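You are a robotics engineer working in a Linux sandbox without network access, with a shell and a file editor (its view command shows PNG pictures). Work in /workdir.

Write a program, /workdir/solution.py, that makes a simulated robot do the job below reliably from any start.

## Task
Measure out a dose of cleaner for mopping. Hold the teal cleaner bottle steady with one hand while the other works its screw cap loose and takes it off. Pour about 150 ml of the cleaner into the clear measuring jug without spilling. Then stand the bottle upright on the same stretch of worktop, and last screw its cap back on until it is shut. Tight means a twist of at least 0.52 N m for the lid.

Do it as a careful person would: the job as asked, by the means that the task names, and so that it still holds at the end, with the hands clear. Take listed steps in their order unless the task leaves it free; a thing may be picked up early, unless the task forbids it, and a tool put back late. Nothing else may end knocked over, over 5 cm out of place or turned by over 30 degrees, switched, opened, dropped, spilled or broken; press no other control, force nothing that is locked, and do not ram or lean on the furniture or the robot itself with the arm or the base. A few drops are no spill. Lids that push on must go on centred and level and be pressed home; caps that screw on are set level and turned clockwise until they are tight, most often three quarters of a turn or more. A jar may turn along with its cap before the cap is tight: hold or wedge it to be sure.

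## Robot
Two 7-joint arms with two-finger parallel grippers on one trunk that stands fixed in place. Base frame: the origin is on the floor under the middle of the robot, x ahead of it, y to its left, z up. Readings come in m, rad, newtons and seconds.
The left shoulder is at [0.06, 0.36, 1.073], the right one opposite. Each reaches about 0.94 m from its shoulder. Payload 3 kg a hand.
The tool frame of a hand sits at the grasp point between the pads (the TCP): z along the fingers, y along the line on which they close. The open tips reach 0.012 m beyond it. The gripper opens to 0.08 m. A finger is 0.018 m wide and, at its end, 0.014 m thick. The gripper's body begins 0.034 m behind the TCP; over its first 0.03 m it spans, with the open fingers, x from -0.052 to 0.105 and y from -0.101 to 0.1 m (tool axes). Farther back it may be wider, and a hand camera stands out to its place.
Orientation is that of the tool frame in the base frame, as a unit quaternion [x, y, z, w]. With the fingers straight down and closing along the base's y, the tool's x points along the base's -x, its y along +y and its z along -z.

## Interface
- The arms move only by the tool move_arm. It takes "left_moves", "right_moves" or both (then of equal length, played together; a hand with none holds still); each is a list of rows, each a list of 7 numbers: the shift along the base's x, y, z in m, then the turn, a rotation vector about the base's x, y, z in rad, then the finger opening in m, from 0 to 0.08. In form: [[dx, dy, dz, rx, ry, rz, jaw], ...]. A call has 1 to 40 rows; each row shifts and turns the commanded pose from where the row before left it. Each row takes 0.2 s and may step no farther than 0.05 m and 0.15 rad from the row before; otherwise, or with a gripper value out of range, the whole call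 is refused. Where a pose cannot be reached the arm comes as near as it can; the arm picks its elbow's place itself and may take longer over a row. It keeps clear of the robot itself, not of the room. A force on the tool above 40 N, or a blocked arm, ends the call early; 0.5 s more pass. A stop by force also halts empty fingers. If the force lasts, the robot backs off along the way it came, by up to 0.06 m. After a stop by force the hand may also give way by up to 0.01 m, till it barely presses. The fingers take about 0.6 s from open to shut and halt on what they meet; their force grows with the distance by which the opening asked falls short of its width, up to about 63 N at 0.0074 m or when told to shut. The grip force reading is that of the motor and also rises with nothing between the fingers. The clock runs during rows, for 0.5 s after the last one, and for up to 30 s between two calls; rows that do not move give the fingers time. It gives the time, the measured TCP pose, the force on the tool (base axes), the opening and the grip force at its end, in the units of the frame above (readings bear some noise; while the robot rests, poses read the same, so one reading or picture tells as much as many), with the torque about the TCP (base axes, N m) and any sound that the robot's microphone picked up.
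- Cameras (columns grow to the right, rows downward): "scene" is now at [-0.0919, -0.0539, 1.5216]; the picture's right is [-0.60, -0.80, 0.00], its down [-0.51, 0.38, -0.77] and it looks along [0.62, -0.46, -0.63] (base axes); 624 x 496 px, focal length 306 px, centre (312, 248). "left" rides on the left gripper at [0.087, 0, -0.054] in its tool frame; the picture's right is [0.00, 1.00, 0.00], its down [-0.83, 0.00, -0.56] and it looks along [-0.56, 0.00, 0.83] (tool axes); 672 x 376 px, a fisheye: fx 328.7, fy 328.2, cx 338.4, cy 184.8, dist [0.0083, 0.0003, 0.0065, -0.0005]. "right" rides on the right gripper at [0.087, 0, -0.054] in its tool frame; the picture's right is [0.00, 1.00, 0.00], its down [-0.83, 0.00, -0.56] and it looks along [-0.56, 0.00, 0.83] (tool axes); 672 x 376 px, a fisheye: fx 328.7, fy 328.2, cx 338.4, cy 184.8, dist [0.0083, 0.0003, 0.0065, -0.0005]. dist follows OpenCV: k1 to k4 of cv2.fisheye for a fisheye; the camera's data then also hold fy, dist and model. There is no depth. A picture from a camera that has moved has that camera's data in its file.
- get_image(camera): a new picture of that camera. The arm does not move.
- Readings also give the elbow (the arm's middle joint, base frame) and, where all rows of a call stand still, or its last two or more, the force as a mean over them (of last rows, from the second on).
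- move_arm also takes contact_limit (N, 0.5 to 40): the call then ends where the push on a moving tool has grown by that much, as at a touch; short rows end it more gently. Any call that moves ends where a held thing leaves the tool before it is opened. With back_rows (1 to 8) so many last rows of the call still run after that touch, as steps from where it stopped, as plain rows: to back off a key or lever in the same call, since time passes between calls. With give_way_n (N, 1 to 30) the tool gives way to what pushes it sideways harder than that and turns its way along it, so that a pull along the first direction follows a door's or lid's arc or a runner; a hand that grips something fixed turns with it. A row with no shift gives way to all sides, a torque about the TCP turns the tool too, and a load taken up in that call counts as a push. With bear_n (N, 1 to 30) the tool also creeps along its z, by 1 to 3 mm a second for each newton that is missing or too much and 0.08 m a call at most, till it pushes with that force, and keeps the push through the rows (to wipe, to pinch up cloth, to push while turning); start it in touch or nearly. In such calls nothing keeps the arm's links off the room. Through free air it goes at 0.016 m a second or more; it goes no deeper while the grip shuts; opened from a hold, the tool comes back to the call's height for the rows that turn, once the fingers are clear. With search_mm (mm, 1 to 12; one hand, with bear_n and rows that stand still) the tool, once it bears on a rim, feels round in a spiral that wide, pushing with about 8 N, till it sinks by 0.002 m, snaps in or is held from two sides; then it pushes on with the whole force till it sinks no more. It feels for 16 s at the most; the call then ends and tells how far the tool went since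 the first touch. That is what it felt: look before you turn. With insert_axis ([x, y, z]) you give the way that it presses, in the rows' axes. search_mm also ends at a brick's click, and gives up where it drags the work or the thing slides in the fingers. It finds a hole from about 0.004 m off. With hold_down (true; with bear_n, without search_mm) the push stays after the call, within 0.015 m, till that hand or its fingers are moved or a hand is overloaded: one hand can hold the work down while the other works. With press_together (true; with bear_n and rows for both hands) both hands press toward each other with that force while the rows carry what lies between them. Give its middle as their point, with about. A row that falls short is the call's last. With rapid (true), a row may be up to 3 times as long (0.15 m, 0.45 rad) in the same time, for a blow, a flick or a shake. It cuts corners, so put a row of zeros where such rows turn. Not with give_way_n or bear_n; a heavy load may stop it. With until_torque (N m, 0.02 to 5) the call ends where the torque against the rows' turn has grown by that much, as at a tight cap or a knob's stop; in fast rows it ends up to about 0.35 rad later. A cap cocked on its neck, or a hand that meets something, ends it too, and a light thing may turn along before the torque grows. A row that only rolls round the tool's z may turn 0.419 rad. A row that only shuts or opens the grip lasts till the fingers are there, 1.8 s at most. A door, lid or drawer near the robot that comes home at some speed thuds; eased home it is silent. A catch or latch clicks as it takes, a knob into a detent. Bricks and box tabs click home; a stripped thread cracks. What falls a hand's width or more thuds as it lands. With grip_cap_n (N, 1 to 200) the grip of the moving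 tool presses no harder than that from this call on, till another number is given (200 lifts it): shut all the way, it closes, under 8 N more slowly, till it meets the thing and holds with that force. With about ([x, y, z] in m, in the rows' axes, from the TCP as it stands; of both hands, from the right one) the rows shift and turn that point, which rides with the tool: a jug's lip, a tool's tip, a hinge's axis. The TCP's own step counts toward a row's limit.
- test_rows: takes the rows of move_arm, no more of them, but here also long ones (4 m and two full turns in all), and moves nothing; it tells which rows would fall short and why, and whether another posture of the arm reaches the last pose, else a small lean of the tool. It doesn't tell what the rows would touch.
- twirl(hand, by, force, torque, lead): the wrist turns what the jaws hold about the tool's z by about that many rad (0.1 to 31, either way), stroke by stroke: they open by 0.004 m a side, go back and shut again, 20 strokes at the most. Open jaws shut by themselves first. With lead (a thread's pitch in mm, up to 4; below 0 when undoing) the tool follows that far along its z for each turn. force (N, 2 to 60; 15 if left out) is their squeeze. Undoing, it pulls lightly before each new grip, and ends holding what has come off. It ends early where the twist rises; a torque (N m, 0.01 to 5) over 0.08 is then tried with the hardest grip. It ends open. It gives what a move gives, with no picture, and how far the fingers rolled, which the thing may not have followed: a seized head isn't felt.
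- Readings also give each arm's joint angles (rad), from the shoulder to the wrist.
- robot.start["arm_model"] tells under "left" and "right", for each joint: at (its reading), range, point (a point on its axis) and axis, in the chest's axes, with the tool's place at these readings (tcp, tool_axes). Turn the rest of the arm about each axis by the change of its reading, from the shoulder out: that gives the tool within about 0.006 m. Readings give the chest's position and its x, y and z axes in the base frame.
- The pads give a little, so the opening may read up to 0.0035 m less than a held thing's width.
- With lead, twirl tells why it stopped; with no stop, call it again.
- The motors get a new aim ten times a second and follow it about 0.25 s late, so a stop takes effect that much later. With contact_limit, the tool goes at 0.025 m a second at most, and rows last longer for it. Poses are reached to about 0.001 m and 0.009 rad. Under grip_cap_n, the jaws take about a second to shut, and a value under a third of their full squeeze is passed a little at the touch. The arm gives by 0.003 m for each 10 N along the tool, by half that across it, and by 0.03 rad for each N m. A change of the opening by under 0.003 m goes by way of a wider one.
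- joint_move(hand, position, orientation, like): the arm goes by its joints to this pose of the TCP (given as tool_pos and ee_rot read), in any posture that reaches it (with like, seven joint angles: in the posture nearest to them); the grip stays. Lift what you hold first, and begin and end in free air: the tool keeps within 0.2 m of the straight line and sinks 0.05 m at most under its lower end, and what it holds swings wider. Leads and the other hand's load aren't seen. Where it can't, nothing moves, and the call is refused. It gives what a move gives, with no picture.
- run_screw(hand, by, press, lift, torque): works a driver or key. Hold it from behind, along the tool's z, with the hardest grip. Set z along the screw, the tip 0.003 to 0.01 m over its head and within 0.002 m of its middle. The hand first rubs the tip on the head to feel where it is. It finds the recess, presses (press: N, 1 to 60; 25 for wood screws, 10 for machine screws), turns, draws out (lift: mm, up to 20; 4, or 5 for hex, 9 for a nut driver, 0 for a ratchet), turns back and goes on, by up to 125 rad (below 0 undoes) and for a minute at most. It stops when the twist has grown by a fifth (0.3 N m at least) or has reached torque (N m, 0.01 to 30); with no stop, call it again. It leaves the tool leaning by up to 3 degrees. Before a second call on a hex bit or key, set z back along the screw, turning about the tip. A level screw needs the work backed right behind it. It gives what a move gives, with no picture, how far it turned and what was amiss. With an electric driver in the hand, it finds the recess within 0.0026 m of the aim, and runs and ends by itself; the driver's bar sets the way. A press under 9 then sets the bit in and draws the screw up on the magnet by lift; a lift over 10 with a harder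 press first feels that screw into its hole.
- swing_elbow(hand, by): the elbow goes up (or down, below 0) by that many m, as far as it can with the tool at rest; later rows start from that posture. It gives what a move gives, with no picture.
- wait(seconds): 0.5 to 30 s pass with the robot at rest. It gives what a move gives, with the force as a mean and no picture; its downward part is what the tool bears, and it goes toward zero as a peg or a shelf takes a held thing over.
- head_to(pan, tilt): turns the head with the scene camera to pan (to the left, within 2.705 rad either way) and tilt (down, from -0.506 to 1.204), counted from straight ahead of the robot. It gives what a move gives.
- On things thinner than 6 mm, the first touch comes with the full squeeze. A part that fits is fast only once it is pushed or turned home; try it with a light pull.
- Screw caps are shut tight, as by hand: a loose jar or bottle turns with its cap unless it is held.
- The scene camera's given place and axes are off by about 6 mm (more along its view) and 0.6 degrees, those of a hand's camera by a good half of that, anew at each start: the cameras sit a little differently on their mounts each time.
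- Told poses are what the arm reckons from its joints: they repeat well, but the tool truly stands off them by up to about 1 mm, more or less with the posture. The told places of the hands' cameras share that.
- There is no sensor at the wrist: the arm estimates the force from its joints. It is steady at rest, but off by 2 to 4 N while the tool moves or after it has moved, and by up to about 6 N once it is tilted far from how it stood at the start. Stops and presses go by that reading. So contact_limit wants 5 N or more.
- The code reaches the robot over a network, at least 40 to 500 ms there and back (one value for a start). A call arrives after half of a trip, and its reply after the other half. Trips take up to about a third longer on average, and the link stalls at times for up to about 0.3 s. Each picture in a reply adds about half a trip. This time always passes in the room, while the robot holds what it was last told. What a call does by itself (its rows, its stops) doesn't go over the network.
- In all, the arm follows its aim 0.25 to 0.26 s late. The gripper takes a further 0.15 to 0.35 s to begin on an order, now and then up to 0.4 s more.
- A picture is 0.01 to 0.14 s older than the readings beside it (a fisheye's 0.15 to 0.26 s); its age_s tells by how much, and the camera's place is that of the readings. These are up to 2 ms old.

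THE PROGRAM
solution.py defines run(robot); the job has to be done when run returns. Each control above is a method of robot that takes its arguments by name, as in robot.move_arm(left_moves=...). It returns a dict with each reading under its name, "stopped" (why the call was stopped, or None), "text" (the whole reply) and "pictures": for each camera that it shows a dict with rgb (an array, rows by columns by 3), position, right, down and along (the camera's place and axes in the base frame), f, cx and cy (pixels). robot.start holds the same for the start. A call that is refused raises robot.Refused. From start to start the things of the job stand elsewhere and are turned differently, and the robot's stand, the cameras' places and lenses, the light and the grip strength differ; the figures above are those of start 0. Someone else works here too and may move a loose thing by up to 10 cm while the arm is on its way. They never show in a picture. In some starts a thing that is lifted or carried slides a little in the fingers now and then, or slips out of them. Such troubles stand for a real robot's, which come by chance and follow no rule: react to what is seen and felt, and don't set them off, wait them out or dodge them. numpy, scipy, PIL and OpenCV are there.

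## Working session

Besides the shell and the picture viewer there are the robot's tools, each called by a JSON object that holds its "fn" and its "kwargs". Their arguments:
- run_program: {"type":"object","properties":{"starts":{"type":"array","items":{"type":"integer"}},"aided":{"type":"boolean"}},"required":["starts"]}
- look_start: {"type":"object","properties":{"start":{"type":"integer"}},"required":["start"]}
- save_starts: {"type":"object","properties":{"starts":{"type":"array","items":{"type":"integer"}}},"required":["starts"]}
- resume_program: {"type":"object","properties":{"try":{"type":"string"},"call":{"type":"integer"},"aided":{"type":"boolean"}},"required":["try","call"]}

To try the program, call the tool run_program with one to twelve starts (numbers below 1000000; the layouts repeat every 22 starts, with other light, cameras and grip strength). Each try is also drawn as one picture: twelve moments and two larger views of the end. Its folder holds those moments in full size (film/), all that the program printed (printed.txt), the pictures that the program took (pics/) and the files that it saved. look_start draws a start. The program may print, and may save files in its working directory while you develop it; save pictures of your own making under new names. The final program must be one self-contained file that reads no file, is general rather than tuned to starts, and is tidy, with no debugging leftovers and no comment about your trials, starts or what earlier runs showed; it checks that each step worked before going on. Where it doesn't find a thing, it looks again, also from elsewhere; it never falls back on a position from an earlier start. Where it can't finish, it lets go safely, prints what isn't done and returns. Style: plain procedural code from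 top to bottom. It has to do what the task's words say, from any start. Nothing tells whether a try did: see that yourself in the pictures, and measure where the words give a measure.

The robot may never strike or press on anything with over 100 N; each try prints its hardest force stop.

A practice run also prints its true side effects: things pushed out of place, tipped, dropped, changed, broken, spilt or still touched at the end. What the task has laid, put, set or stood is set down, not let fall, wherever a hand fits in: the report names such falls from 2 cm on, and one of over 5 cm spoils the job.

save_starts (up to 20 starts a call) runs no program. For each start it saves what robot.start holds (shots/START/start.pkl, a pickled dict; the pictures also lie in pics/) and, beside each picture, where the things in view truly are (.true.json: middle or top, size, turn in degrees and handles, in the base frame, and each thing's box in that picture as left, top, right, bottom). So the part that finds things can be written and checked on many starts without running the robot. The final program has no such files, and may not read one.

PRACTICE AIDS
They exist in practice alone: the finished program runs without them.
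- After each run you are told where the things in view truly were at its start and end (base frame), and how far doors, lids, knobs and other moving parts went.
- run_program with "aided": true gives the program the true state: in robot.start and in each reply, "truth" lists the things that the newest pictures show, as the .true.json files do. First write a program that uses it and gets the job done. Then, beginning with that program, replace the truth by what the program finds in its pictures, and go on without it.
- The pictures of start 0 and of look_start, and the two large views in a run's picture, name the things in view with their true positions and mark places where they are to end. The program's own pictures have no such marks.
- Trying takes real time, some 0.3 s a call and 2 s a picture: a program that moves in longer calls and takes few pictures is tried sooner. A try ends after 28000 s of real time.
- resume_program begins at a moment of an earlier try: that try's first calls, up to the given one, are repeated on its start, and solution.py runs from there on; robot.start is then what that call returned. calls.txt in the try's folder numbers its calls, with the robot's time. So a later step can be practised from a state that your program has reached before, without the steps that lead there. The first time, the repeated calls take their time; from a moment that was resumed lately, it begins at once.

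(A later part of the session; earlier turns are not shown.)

View /workdir/m0.png

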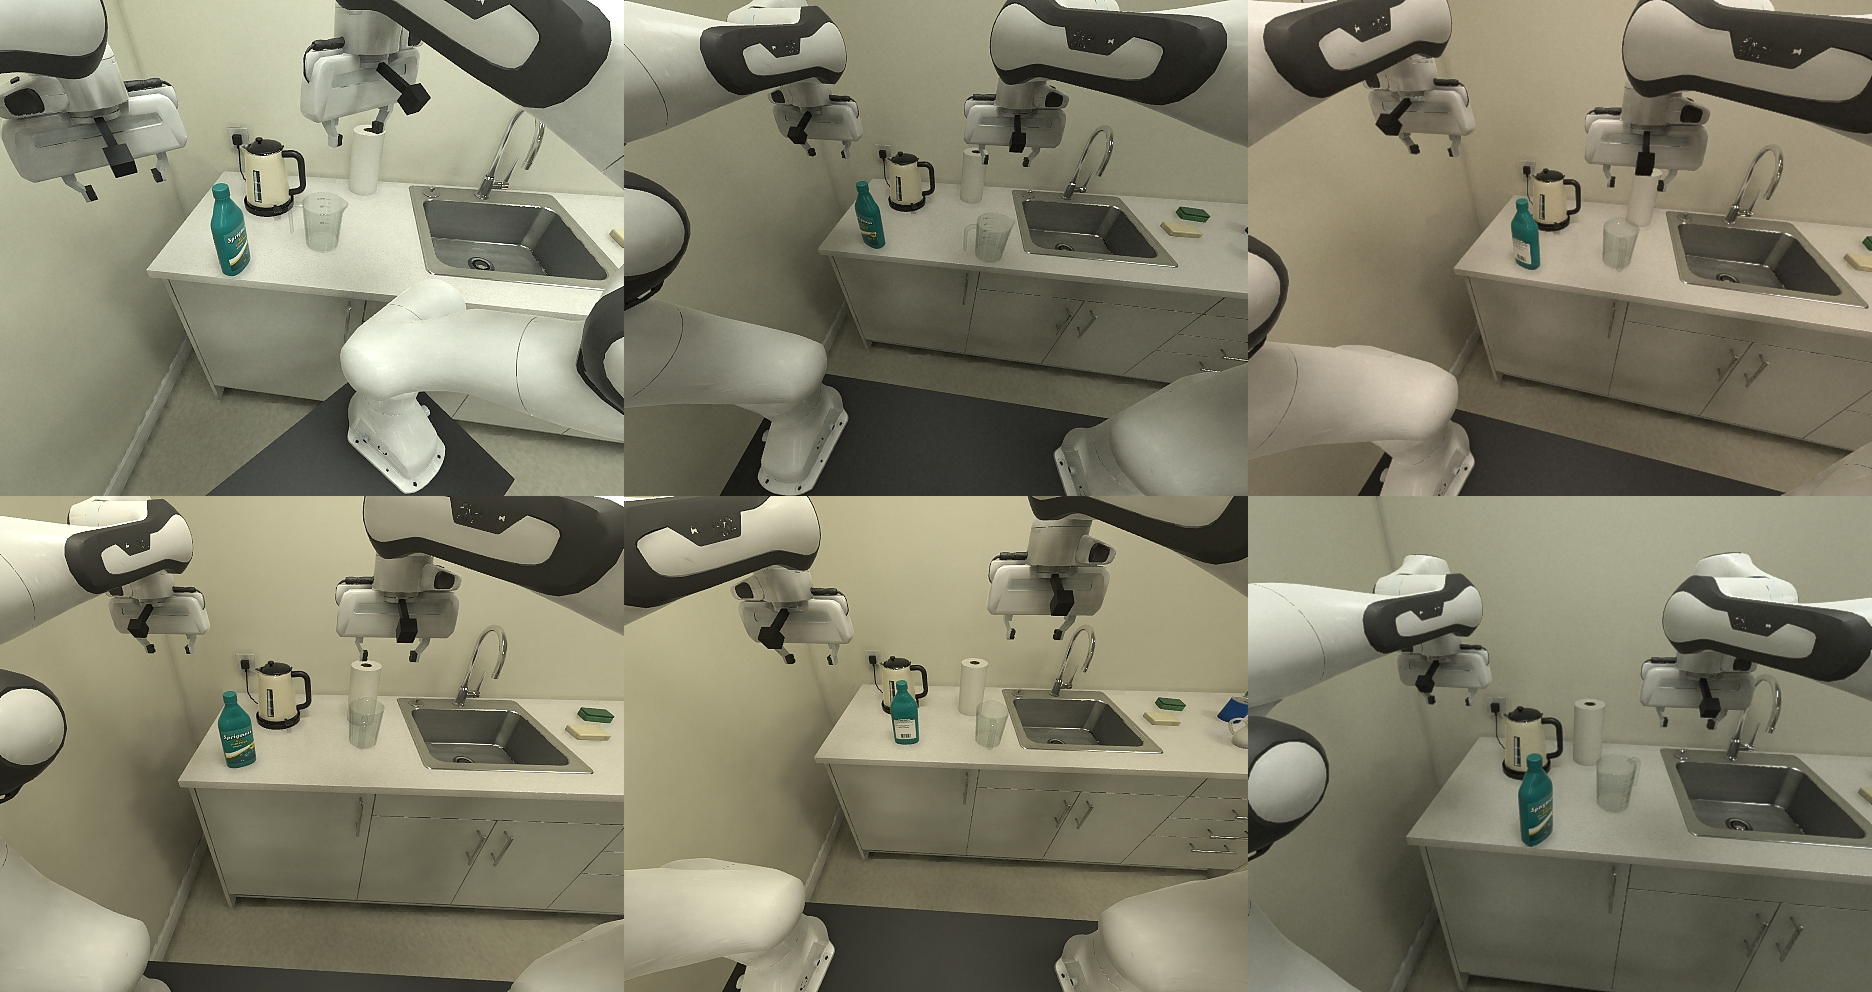

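View /workdir/m1.png

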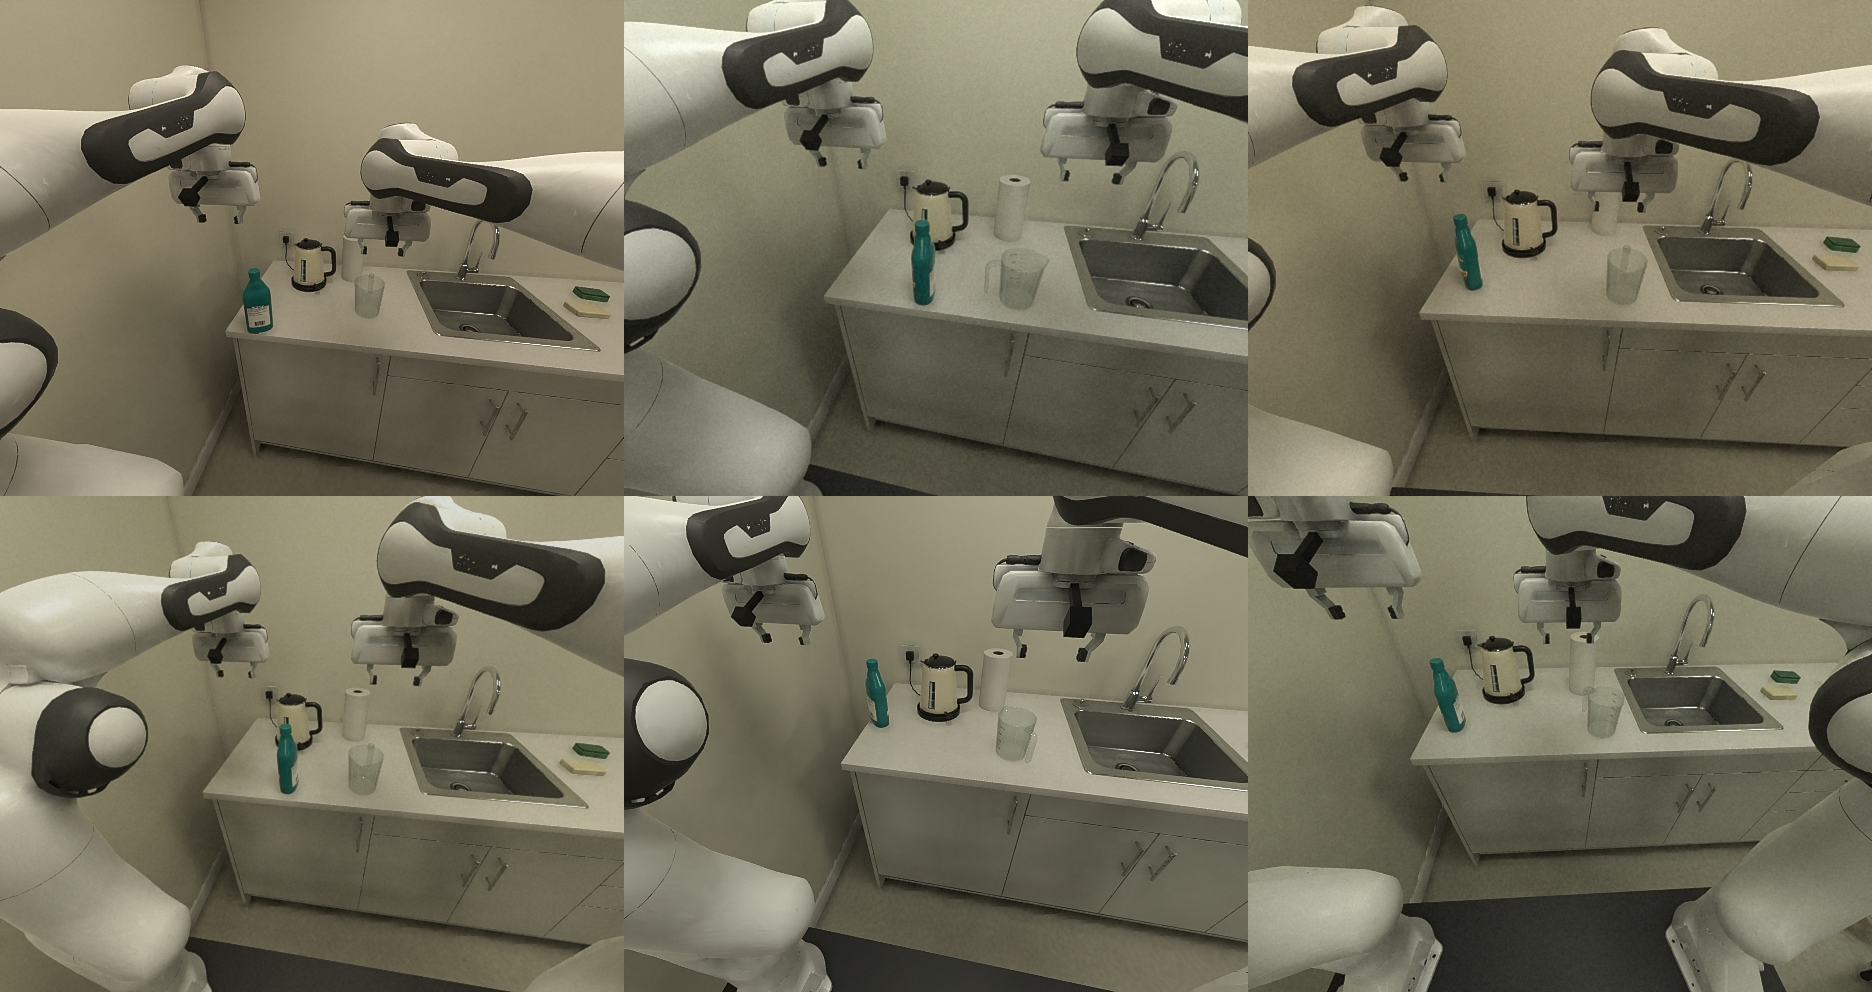

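View /workdir/m2.png

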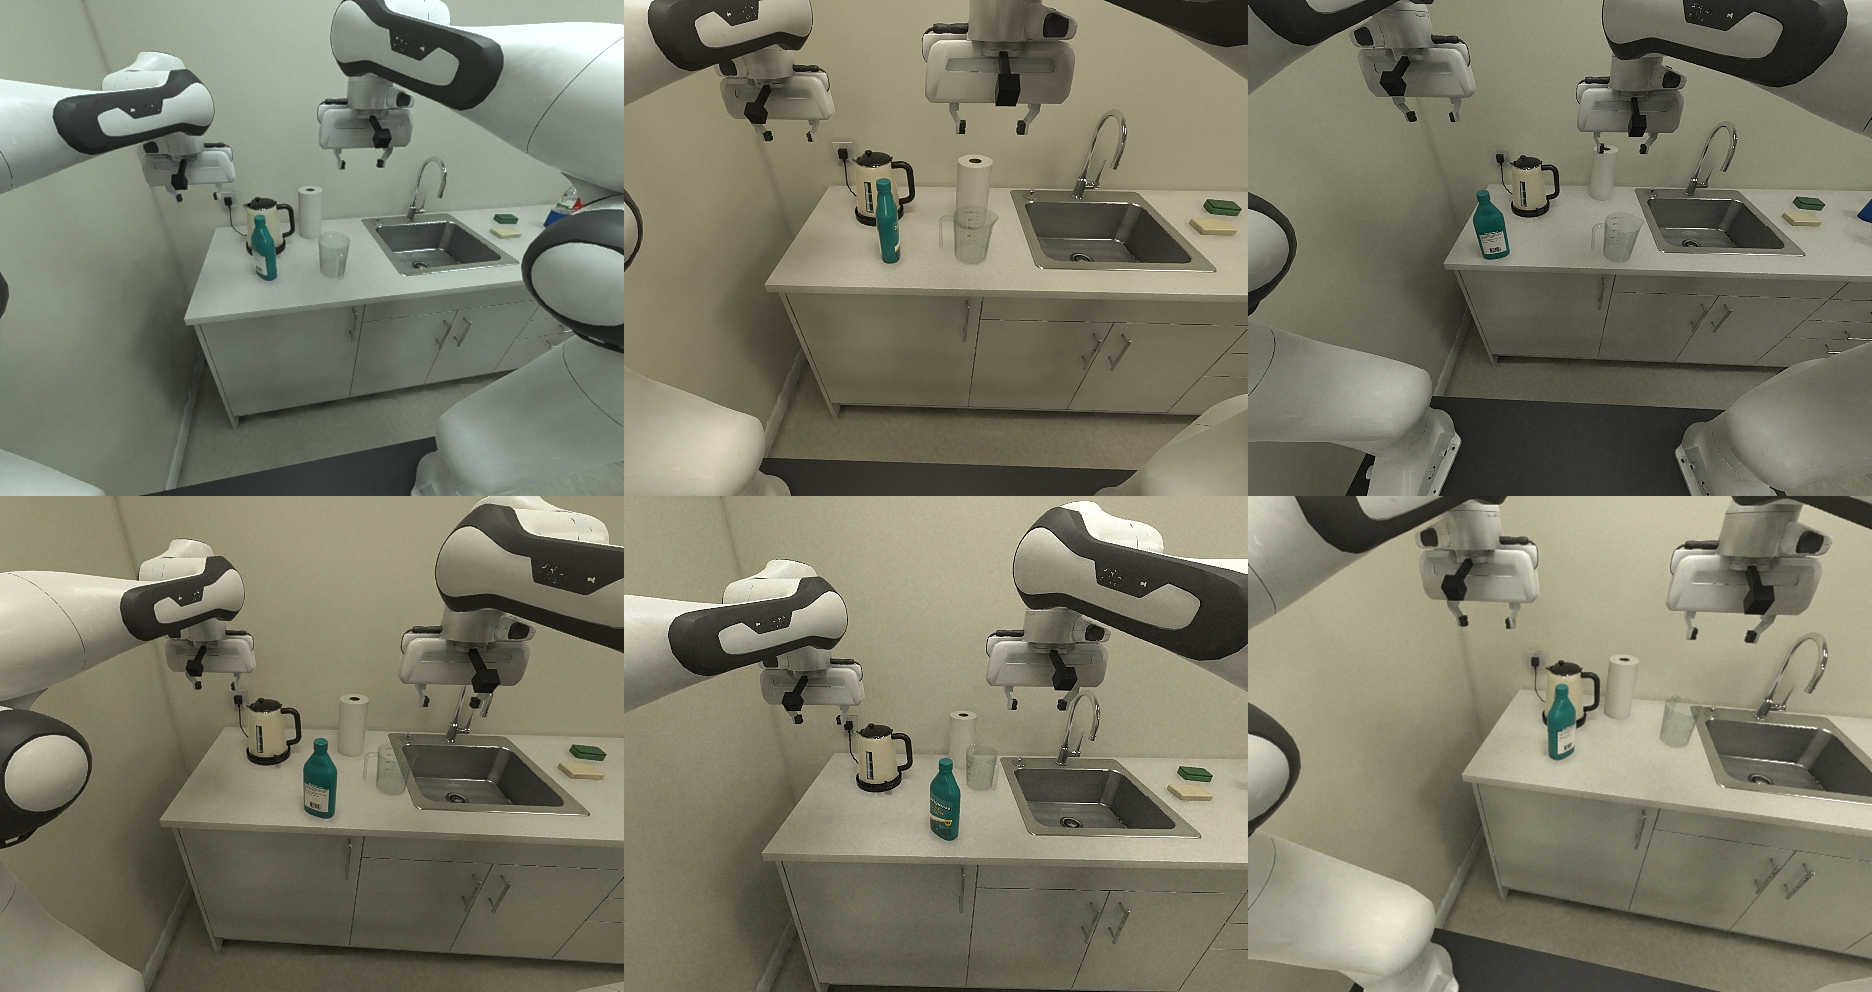

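View /workdir/m3.png

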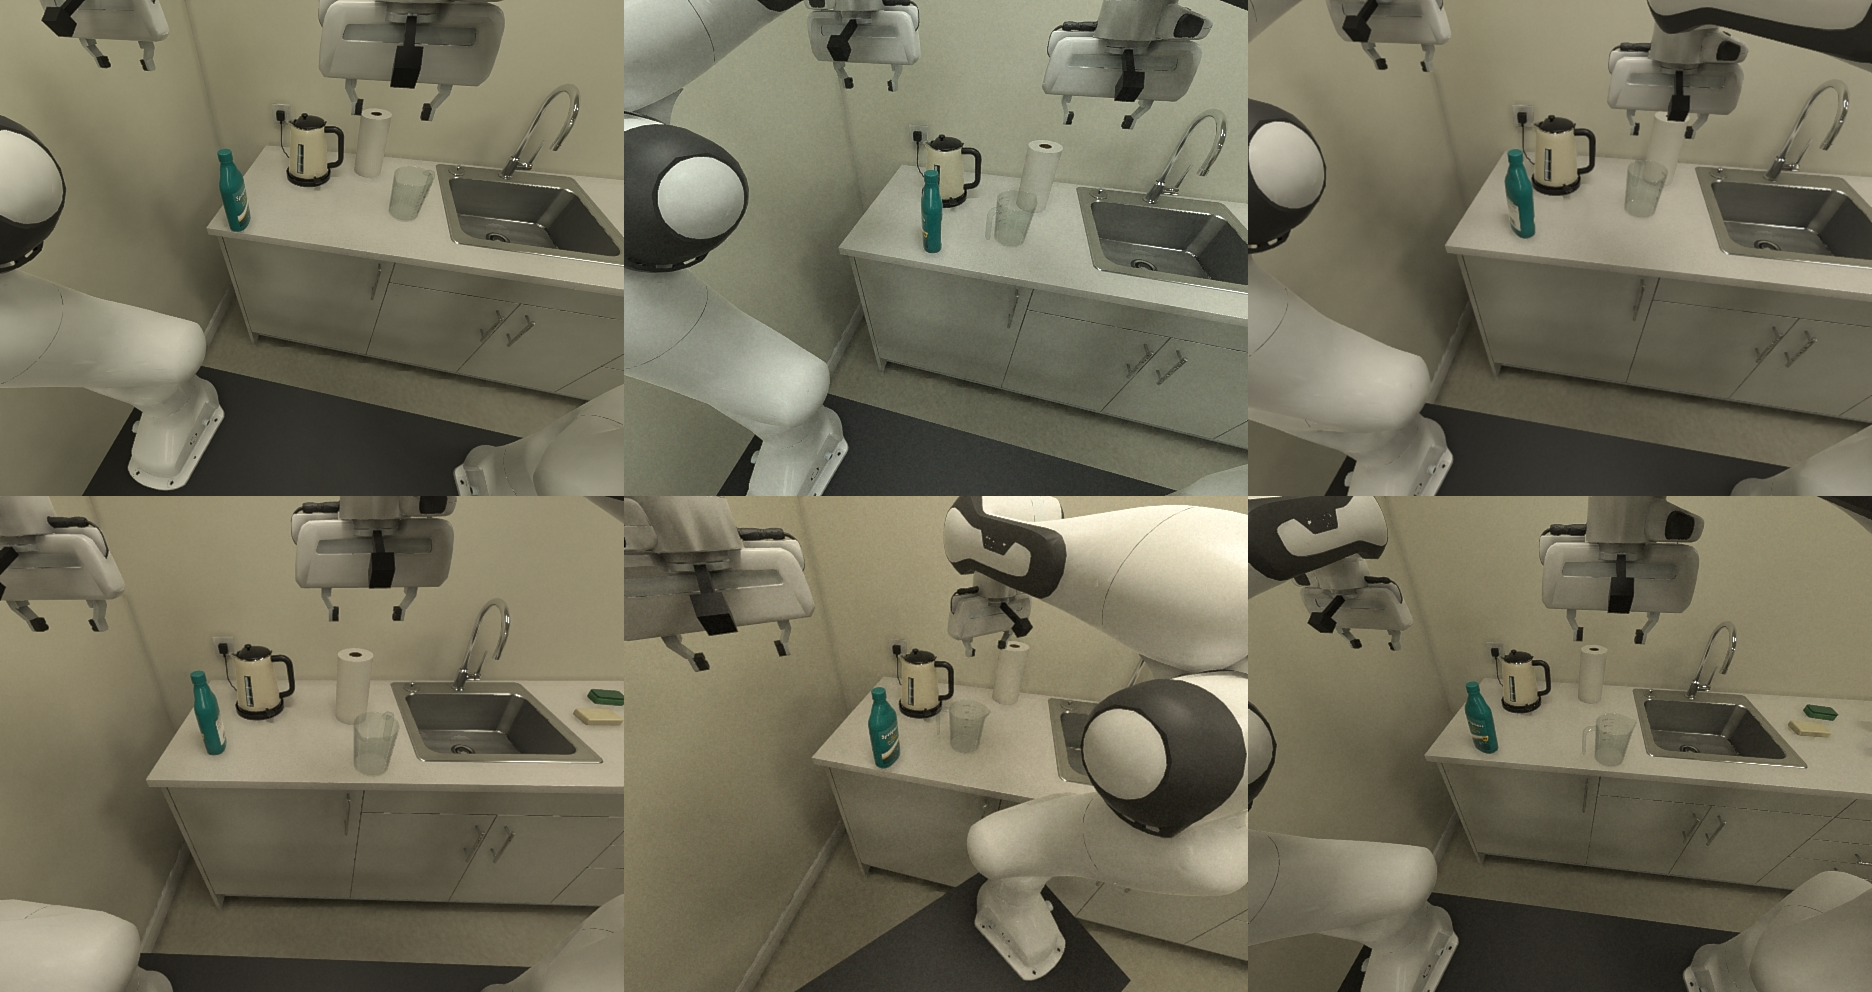

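```bash
cd /workdir; cat > summ.py <<'E'
import json,pickle,numpy as np,glob
def things(i):
    th={}
    for c in ['scene','left','right']:
        for t in json.load(open(f'shots/{i}/pics/000_{c}.true.json'))['things']:
            th.setdefault(t['name'],dict(t,cams=''))['cams']+=c[0]
    return th
if __name__=='__main__':
  for i in range(40):
    s=pickle.load(open(f'shots/{i}/start.pkl','rb'))
    th=things(i)
    b=th['cleaner bottle'];j=th['measuring jug'];w=th['left tea point worktop']
    print(i,'B',b['centre'][:2],b['yaw'],b['cams'],'J',j['centre'][:2],j['yaw'],j['cams'],'W',w.get('top'),w.get('yaw'),'L',np.round(s['left_tool_pos'],2),'R',np.round(s['right_tool_pos'],2), [n for n in th if n not in('cleaner bottle','measuring jug','left tea point worktop','lid')], b['size']==[0.1,0.062,0.248], j['size']==[0.173, 0.12, 0.145])
E
python3 summ.py; cat shots/5/pics/*.true.json
```

```text
0 B [0.555, -0.268] -58.0 slr J [0.499, -0.516] 47.0 slr W [0.644, -0.541, 0.91] -135.0 L [ 0.4  -0.08  1.3 ] R [ 0.26 -0.41  1.34] [] True True
1 B [0.597, 0.348] -119.0 slr J [0.592, -0.081] 106.0 slr W [0.838, 0.172, 0.91] -90.0 L [0.5  0.37 1.29] R [ 0.48 -0.07  1.31] [] True True
2 B [0.609, 0.297] 68.0 slr J [0.678, -0.018] -173.0 slr W [0.838, 0.172, 0.91] -90.0 L [0.41 0.41 1.36] R [ 0.41 -0.02  1.33] [] True True
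3 B [0.677, 0.274] -63.0 slr J [0.805, -0.14] 169.0 slr W [0.888, 0.072, 0.91] -90.0 L [0.59 0.36 1.32] R [ 0.47 -0.12  1.35] [] True True
4 B [0.698, 0.168] 95.0 slr J [0.701, -0.156] 175.0 slr W [0.888, 0.122, 0.91] -90.0 L [0.43 0.3  1.34] R [ 0.46 -0.16  1.39] [] True True
5 B [0.575, 0.141] -34.0 slr J [0.751, -0.083] -49.0 slr W [0.838, 0.122, 0.91] -90.0 L [0.59 0.34 1.29] R [ 0.53 -0.18  1.29] ['kettle lid', 'kettle switch'] True True
6 B [0.614, 0.323] 112.0 slr J [0.789, -0.092] -11.0 slr W [0.888, 0.072, 0.91] -90.0 L [0.44 0.31 1.4 ] R [ 0.51 -0.08  1.31] [] True True
7 B [0.591, 0.196] -178.0 slr J [0.624, -0.063] 102.0 slr W [0.838, 0.122, 0.91] -90.0 L [0.51 0.35 1.34] R [ 0.52 -0.16  1.34] [] True True
8 B [0.677, 0.331] -150.0 slr J [0.654, -0.172] -9.0 slr W [0.838, 0.072, 0.91] -90.0 L [0.54 0.33 1.33] R [ 0.48 -0.1   1.3 ] [] True True
9 B [0.602, 0.193] 176.0 slr J [0.649, -0.077] -17.0 slr W [0.838, 0.122, 0.91] -90.0 L [0.58 0.32 1.33] R [ 0.48 -0.1   1.36] ['kettle lid'] True True
10 B [0.841, 0.405] 42.0 slr J [0.722, -0.107] -150.0 slr W [0.888, 0.072, 0.91] -90.0 L [0.51 0.46 1.33] R [ 0.4  -0.09  1.38] [] True True
11 B [0.701, 0.341] -177.0 slr J [0.66, -0.18] 36.0 slr W [0.838, 0.072, 0.91] -90.0 L [0.39 0.29 1.39] R [ 0.48 -0.05  1.31] [] True True
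12 B [0.713, 0.04] 38.0 slr J [0.684, -0.224] -175.0 slr W [0.838, -0.078, 0.91] -90.0 L [0.58 0.18 1.29] R [ 0.49 -0.22  1.38] ['kettle lid'] True True
13 B [0.674, 0.163] 7.0 slr J [0.679, -0.073] 88.0 slr W [0.838, 0.122, 0.91] -90.0 L [0.56 0.32 1.32] R [ 0.4  -0.07  1.38] ['kettle lid'] True True
14 B [0.586, 0.273] 108.0 slr J [0.603, -0.157] 99.0 slr W [0.838, 0.072, 0.91] -90.0 L [0.48 0.3  1.39] R [ 0.47 -0.1   1.34] [] True True
15 B [0.595, 0.021] 68.0 slr J [0.727, -0.209] 92.0 slr W [0.838, 0.122, 0.91] -90.0 L [0.59 0.28 1.31] R [ 0.43 -0.22  1.35] ['kettle lid', 'kettle switch'] True True
16 B [0.629, -0.018] -135.0 slr J [0.885, -0.166] -154.0 slr W [0.838, 0.122, 0.91] -90.0 L [0.51 0.26 1.33] R [ 0.45 -0.18  1.38] [] True True
17 B [0.692, 0.159] 142.0 slr J [0.86, -0.229] 9.0 slr W [0.838, 0.072, 0.91] -90.0 L [0.45 0.26 1.39] R [ 0.46 -0.15  1.39] [] True True
18 B [0.576, 0.399] 5.0 slr J [0.756, -0.146] -46.0 slr W [0.838, 0.123, 0.91] -90.0 L [0.44 0.48 1.39] R [ 0.34 -0.01  1.38] [] True True
19 B [0.617, 0.212] -160.0 slr J [0.702, -0.018] 132.0 slr W [0.838, 0.122, 0.91] -90.0 L [0.5  0.3  1.39] R [ 0.47 -0.12  1.37] [] True True
20 B [0.634, 0.245] 41.0 slr J [0.812, -0.106] 13.0 slr W [0.838, 0.072, 0.91] -90.0 L [0.53 0.41 1.38] R [ 0.48 -0.08  1.3 ] [] True True
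21 B [0.681, 0.34] -170.0 slr J [0.614, -0.147] -34.0 slr W [0.838, 0.123, 0.91] -90.0 L [0.39 0.39 1.38] R [ 0.41 -0.06  1.39] [] True True
22 B [0.555, -0.268] -58.0 slr J [0.499, -0.516] 47.0 slr W [0.644, -0.541, 0.91] -135.0 L [ 0.34 -0.02  1.38] R [ 0.38 -0.48  1.29] ['kettle lid'] True True
23 B [0.597, 0.348] -119.0 slr J [0.592, -0.081] 106.0 slr W [0.838, 0.172, 0.91] -90.0 L [0.45 0.48 1.32] R [ 0.33 -0.02  1.4 ] [] True True
24 B [0.609, 0.297] 68.0 slr J [0.678, -0.018] -173.0 slr W [0.838, 0.172, 0.91] -90.0 L [0.47 0.44 1.35] R [ 0.48 -0.07  1.34] [] True True
25 B [0.677, 0.274] -63.0 slr J [0.805, -0.14] 169.0 slr W [0.888, 0.072, 0.91] -90.0 L [0.53 0.44 1.38] R [ 0.48 -0.09  1.35] [] True True
26 B [0.698, 0.168] 95.0 slr J [0.701, -0.156] 175.0 slr W [0.888, 0.122, 0.91] -90.0 L [0.44 0.27 1.3 ] R [ 0.58 -0.19  1.29] [] True True
27 B [0.575, 0.141] -34.0 slr J [0.751, -0.083] -49.0 slr W [0.838, 0.122, 0.91] -90.0 L [0.6  0.36 1.32] R [ 0.47 -0.11  1.37] ['kettle lid'] True True
28 B [0.614, 0.323] 112.0 slr J [0.789, -0.092] -11.0 slr W [0.888, 0.072, 0.91] -90.0 L [0.46 0.39 1.29] R [ 0.41 -0.07  1.39] [] True True
29 B [0.591, 0.196] -178.0 slr J [0.624, -0.063] 103.0 slr W [0.838, 0.123, 0.91] -90.0 L [0.42 0.32 1.3 ] R [ 0.55 -0.17  1.31] [] True True
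30 B [0.677, 0.331] -150.0 slr J [0.654, -0.172] -9.0 slr W [0.838, 0.072, 0.91] -90.0 L [0.51 0.32 1.29] R [ 0.53 -0.13  1.32] [] True True
31 B [0.602, 0.193] 176.0 slr J [0.649, -0.077] -17.0 slr W [0.838, 0.122, 0.91] -90.0 L [0.43 0.32 1.32] R [ 0.57 -0.15  1.3 ] [] True True
32 B [0.841, 0.405] 42.0 slr J [0.722, -0.107] -150.0 slr W [0.888, 0.072, 0.91] -90.0 L [0.49 0.34 1.29] R [ 0.48 -0.09  1.36] [] True True
33 B [0.701, 0.341] -177.0 slr J [0.66, -0.18] 36.0 slr W [0.838, 0.072, 0.91] -90.0 L [0.5  0.34 1.38] R [ 0.56 -0.14  1.31] [] True True
34 B [0.713, 0.04] 38.0 slr J [0.684, -0.224] -175.0 slr W [0.838, -0.078, 0.91] -90.0 L [0.46 0.14 1.33] R [ 0.54 -0.3   1.29] [] True True
35 B [0.674, 0.163] 7.0 slr J [0.679, -0.073] 88.0 slr W [0.838, 0.122, 0.91] -90.0 L [0.42 0.3  1.37] R [ 0.46 -0.14  1.39] [] True True
36 B [0.586, 0.273] 108.0 slr J [0.603, -0.157] 99.0 slr W [0.838, 0.072, 0.91] -90.0 L [0.55 0.42 1.34] R [ 0.4  -0.08  1.37] [] True True
37 B [0.595, 0.021] 68.0 slr J [0.727, -0.209] 92.0 slr W [0.838, 0.122, 0.91] -90.0 L [0.57 0.24 1.34] R [ 0.45 -0.17  1.39] ['kettle lid'] True True
38 B [0.629, -0.018] -135.0 slr J [0.885, -0.165] -154.0 slr W [0.838, 0.123, 0.91] -90.0 L [0.57 0.24 1.32] R [ 0.5  -0.28  1.34] ['kettle lid'] True True
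39 B [0.692, 0.159] 142.0 slr J [0.86, -0.229] 9.0 slr W [0.838, 0.072, 0.91] -90.0 L [0.44 0.2  1.38] R [ 0.47 -0.12  1.36] [] True True
{"time_s": 0.0, "things": [{"name": "cleaner bottle", "centre": [0.575, 0.141, 1.034], "size": [0.1, 0.062, 0.248], "yaw": -34.0, "tilt": 0, "foot_top_z": [0.91, 1.158], "box": [87, 14, 223, 135]}, {"name": "measuring jug", "centre": [0.751, -0.083, 0.982], "size": [0.173, 0.12, 0.145], "yaw": -49.0, "tilt": 0, "foot_top_z": [0.91, 1.055], "handles": [[0.804, -0.144, 0.99]], "box": [37, 132, 135, 242]}, {"name": "left tea point worktop", "top": [0.838, 0.122, 0.91], "size": [0.747, 0.596], "yaw": -90.0}, {"name": "lid", "centre": [0.575, 0.141, 1.149], "size": [0.04, 0.04, 0.024], "yaw": -34.0, "tilt": 0, "foot_top_z": [1.137, 1.161], "box": [59, 85, 117, 148]}, {"name": "kettle lid", "centre": [0.919, 0.237, 1.125], "handles": [[0.918, 0.253, 1.148]], "moves": "turns", "axis": [1.0, 0.0, 0.0], "pivot": [0.918, 0.179, 1.125], "now": -0.0, "shut_open": [0.0, 82.0], "box": [220, 315, 303, 363]}, {"name": "kettle switch", "centre": [0.821, 0.185, 0.948], "handles": [[0.817, 0.182, 0.952]], "moves": "turns", "axis": [0.5, -0.87, 0.0], "pivot": [0.855, 0.204, 0.948], "now": 0.0, "shut_open": [0.0, 14.0], "box": [232, 199, 258, 225]}]}{"time_s": 0.0, "things": [{"name": "cleaner bottle", "centre": [0.575, 0.141, 1.034], "size": [0.1, 0.062, 0.248], "yaw": -34.0, "tilt": 0, "foot_top_z": [0.91, 1.158], "box": [518, 65, 650, 187]}, {"name": "measuring jug", "centre": [0.751, -0.083, 0.982], "size": [0.173, 0.12, 0.145], "yaw": -49.0, "tilt": 0, "foot_top_z": [0.91, 1.055], "handles": [[0.804, -0.144, 0.99]], "box": [357, 160, 474, 282]}, {"name": "left tea point worktop", "top": [0.838, 0.122, 0.91], "size": [0.747, 0.596], "yaw": -90.0}, {"name":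 "lid", "centre": [0.575, 0.141, 1.149], "size": [0.04, 0.04, 0.024], "yaw": -34.0, "tilt": 0, "foot_top_z": [1.137, 1.161], "box": [632, 161, 670, 207]}, {"name": "kettle lid", "centre": [0.919, 0.237, 1.125], "handles": [[0.918, 0.253, 1.148]], "moves": "turns", "axis": [1.0, 0.0, 0.0], "pivot": [0.918, 0.179, 1.125], "now": -0.0, "shut_open": [0.0, 82.0], "box": [553, 312, 602, 355]}, {"name": "kettle switch", "centre": [0.821, 0.185, 0.948], "handles": [[0.817, 0.182, 0.952]], "moves": "turns", "axis": [0.5, -0.87, 0.0], "pivot": [0.855, 0.204, 0.948], "now": 0.0, "shut_open": [0.0, 14.0], "box": [526, 224, 540, 246]}]}{"time_s": 0.0, "things": [{"name": "cleaner bottle", "centre": [0.575, 0.141, 1.034], "size": [0.1, 0.062, 0.248], "yaw": -34.0, "tilt": 0, "foot_top_z": [0.91, 1.158], "box": [270, 272, 305, 350]}, {"name": "measuring jug", "centre": [0.751, -0.083, 0.982], "size": [0.173, 0.12, 0.145], "yaw": -49.0, "tilt": 0, "foot_top_z": [0.91, 1.055], "handles": [[0.804, -0.144, 0.99]], "box": [348, 258, 392, 317]}, {"name": "left tea point worktop", "top": [0.838, 0.122, 0.91], "size": [0.747, 0.596], "yaw": -90.0}, {"name": "lid", "centre": [0.575, 0.141, 1.149], "size": [0.04, 0.04, 0.024], "yaw": -34.0, "tilt": 0, "foot_top_z": [1.137, 1.161], "box": [278, 257, 295, 274]}, {"name": "kettle lid", "centre": [0.919, 0.237, 1.125], "handles": [[0.918, 0.253, 1.148]], "moves": "turns", "axis": [1.0, 0.0, 0.0], "pivot": [0.918, 0.179, 1.125], "now": -0.0, "shut_open": [0.0, 82.0], "box": [261, 210, 295, 226]}, {"name": "kettle switch", "centre": [0.821, 0.185, 0.948], "handles": [[0.817, 0.182, 0.952]], "moves": "turns", "axis": [0.5, -0.87, 0.0], "pivot": [0.855, 0.204, 0.948], "now": 0.0, "shut_open": [0.0, 14.0]}]}
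```

```bash
cd /workdir; python3 - <<'E'
from PIL import Image
im=Image.new('RGB',(672*3,376*4))
for j,i in enumerate([3,5,7,13,15,16]):
    im.paste(Image.open(f'/workdir/shots/{i}/pics/000_left.png'),(672*(j%3),376*(2*(j//3))))
    im.paste(Image.open(f'/workdir/shots/{i}/pics/000_right.png'),(672*(j%3),376*(2*(j//3)+1)))
im.save('/workdir/m0.png')
E
```

```text
(no output)
```

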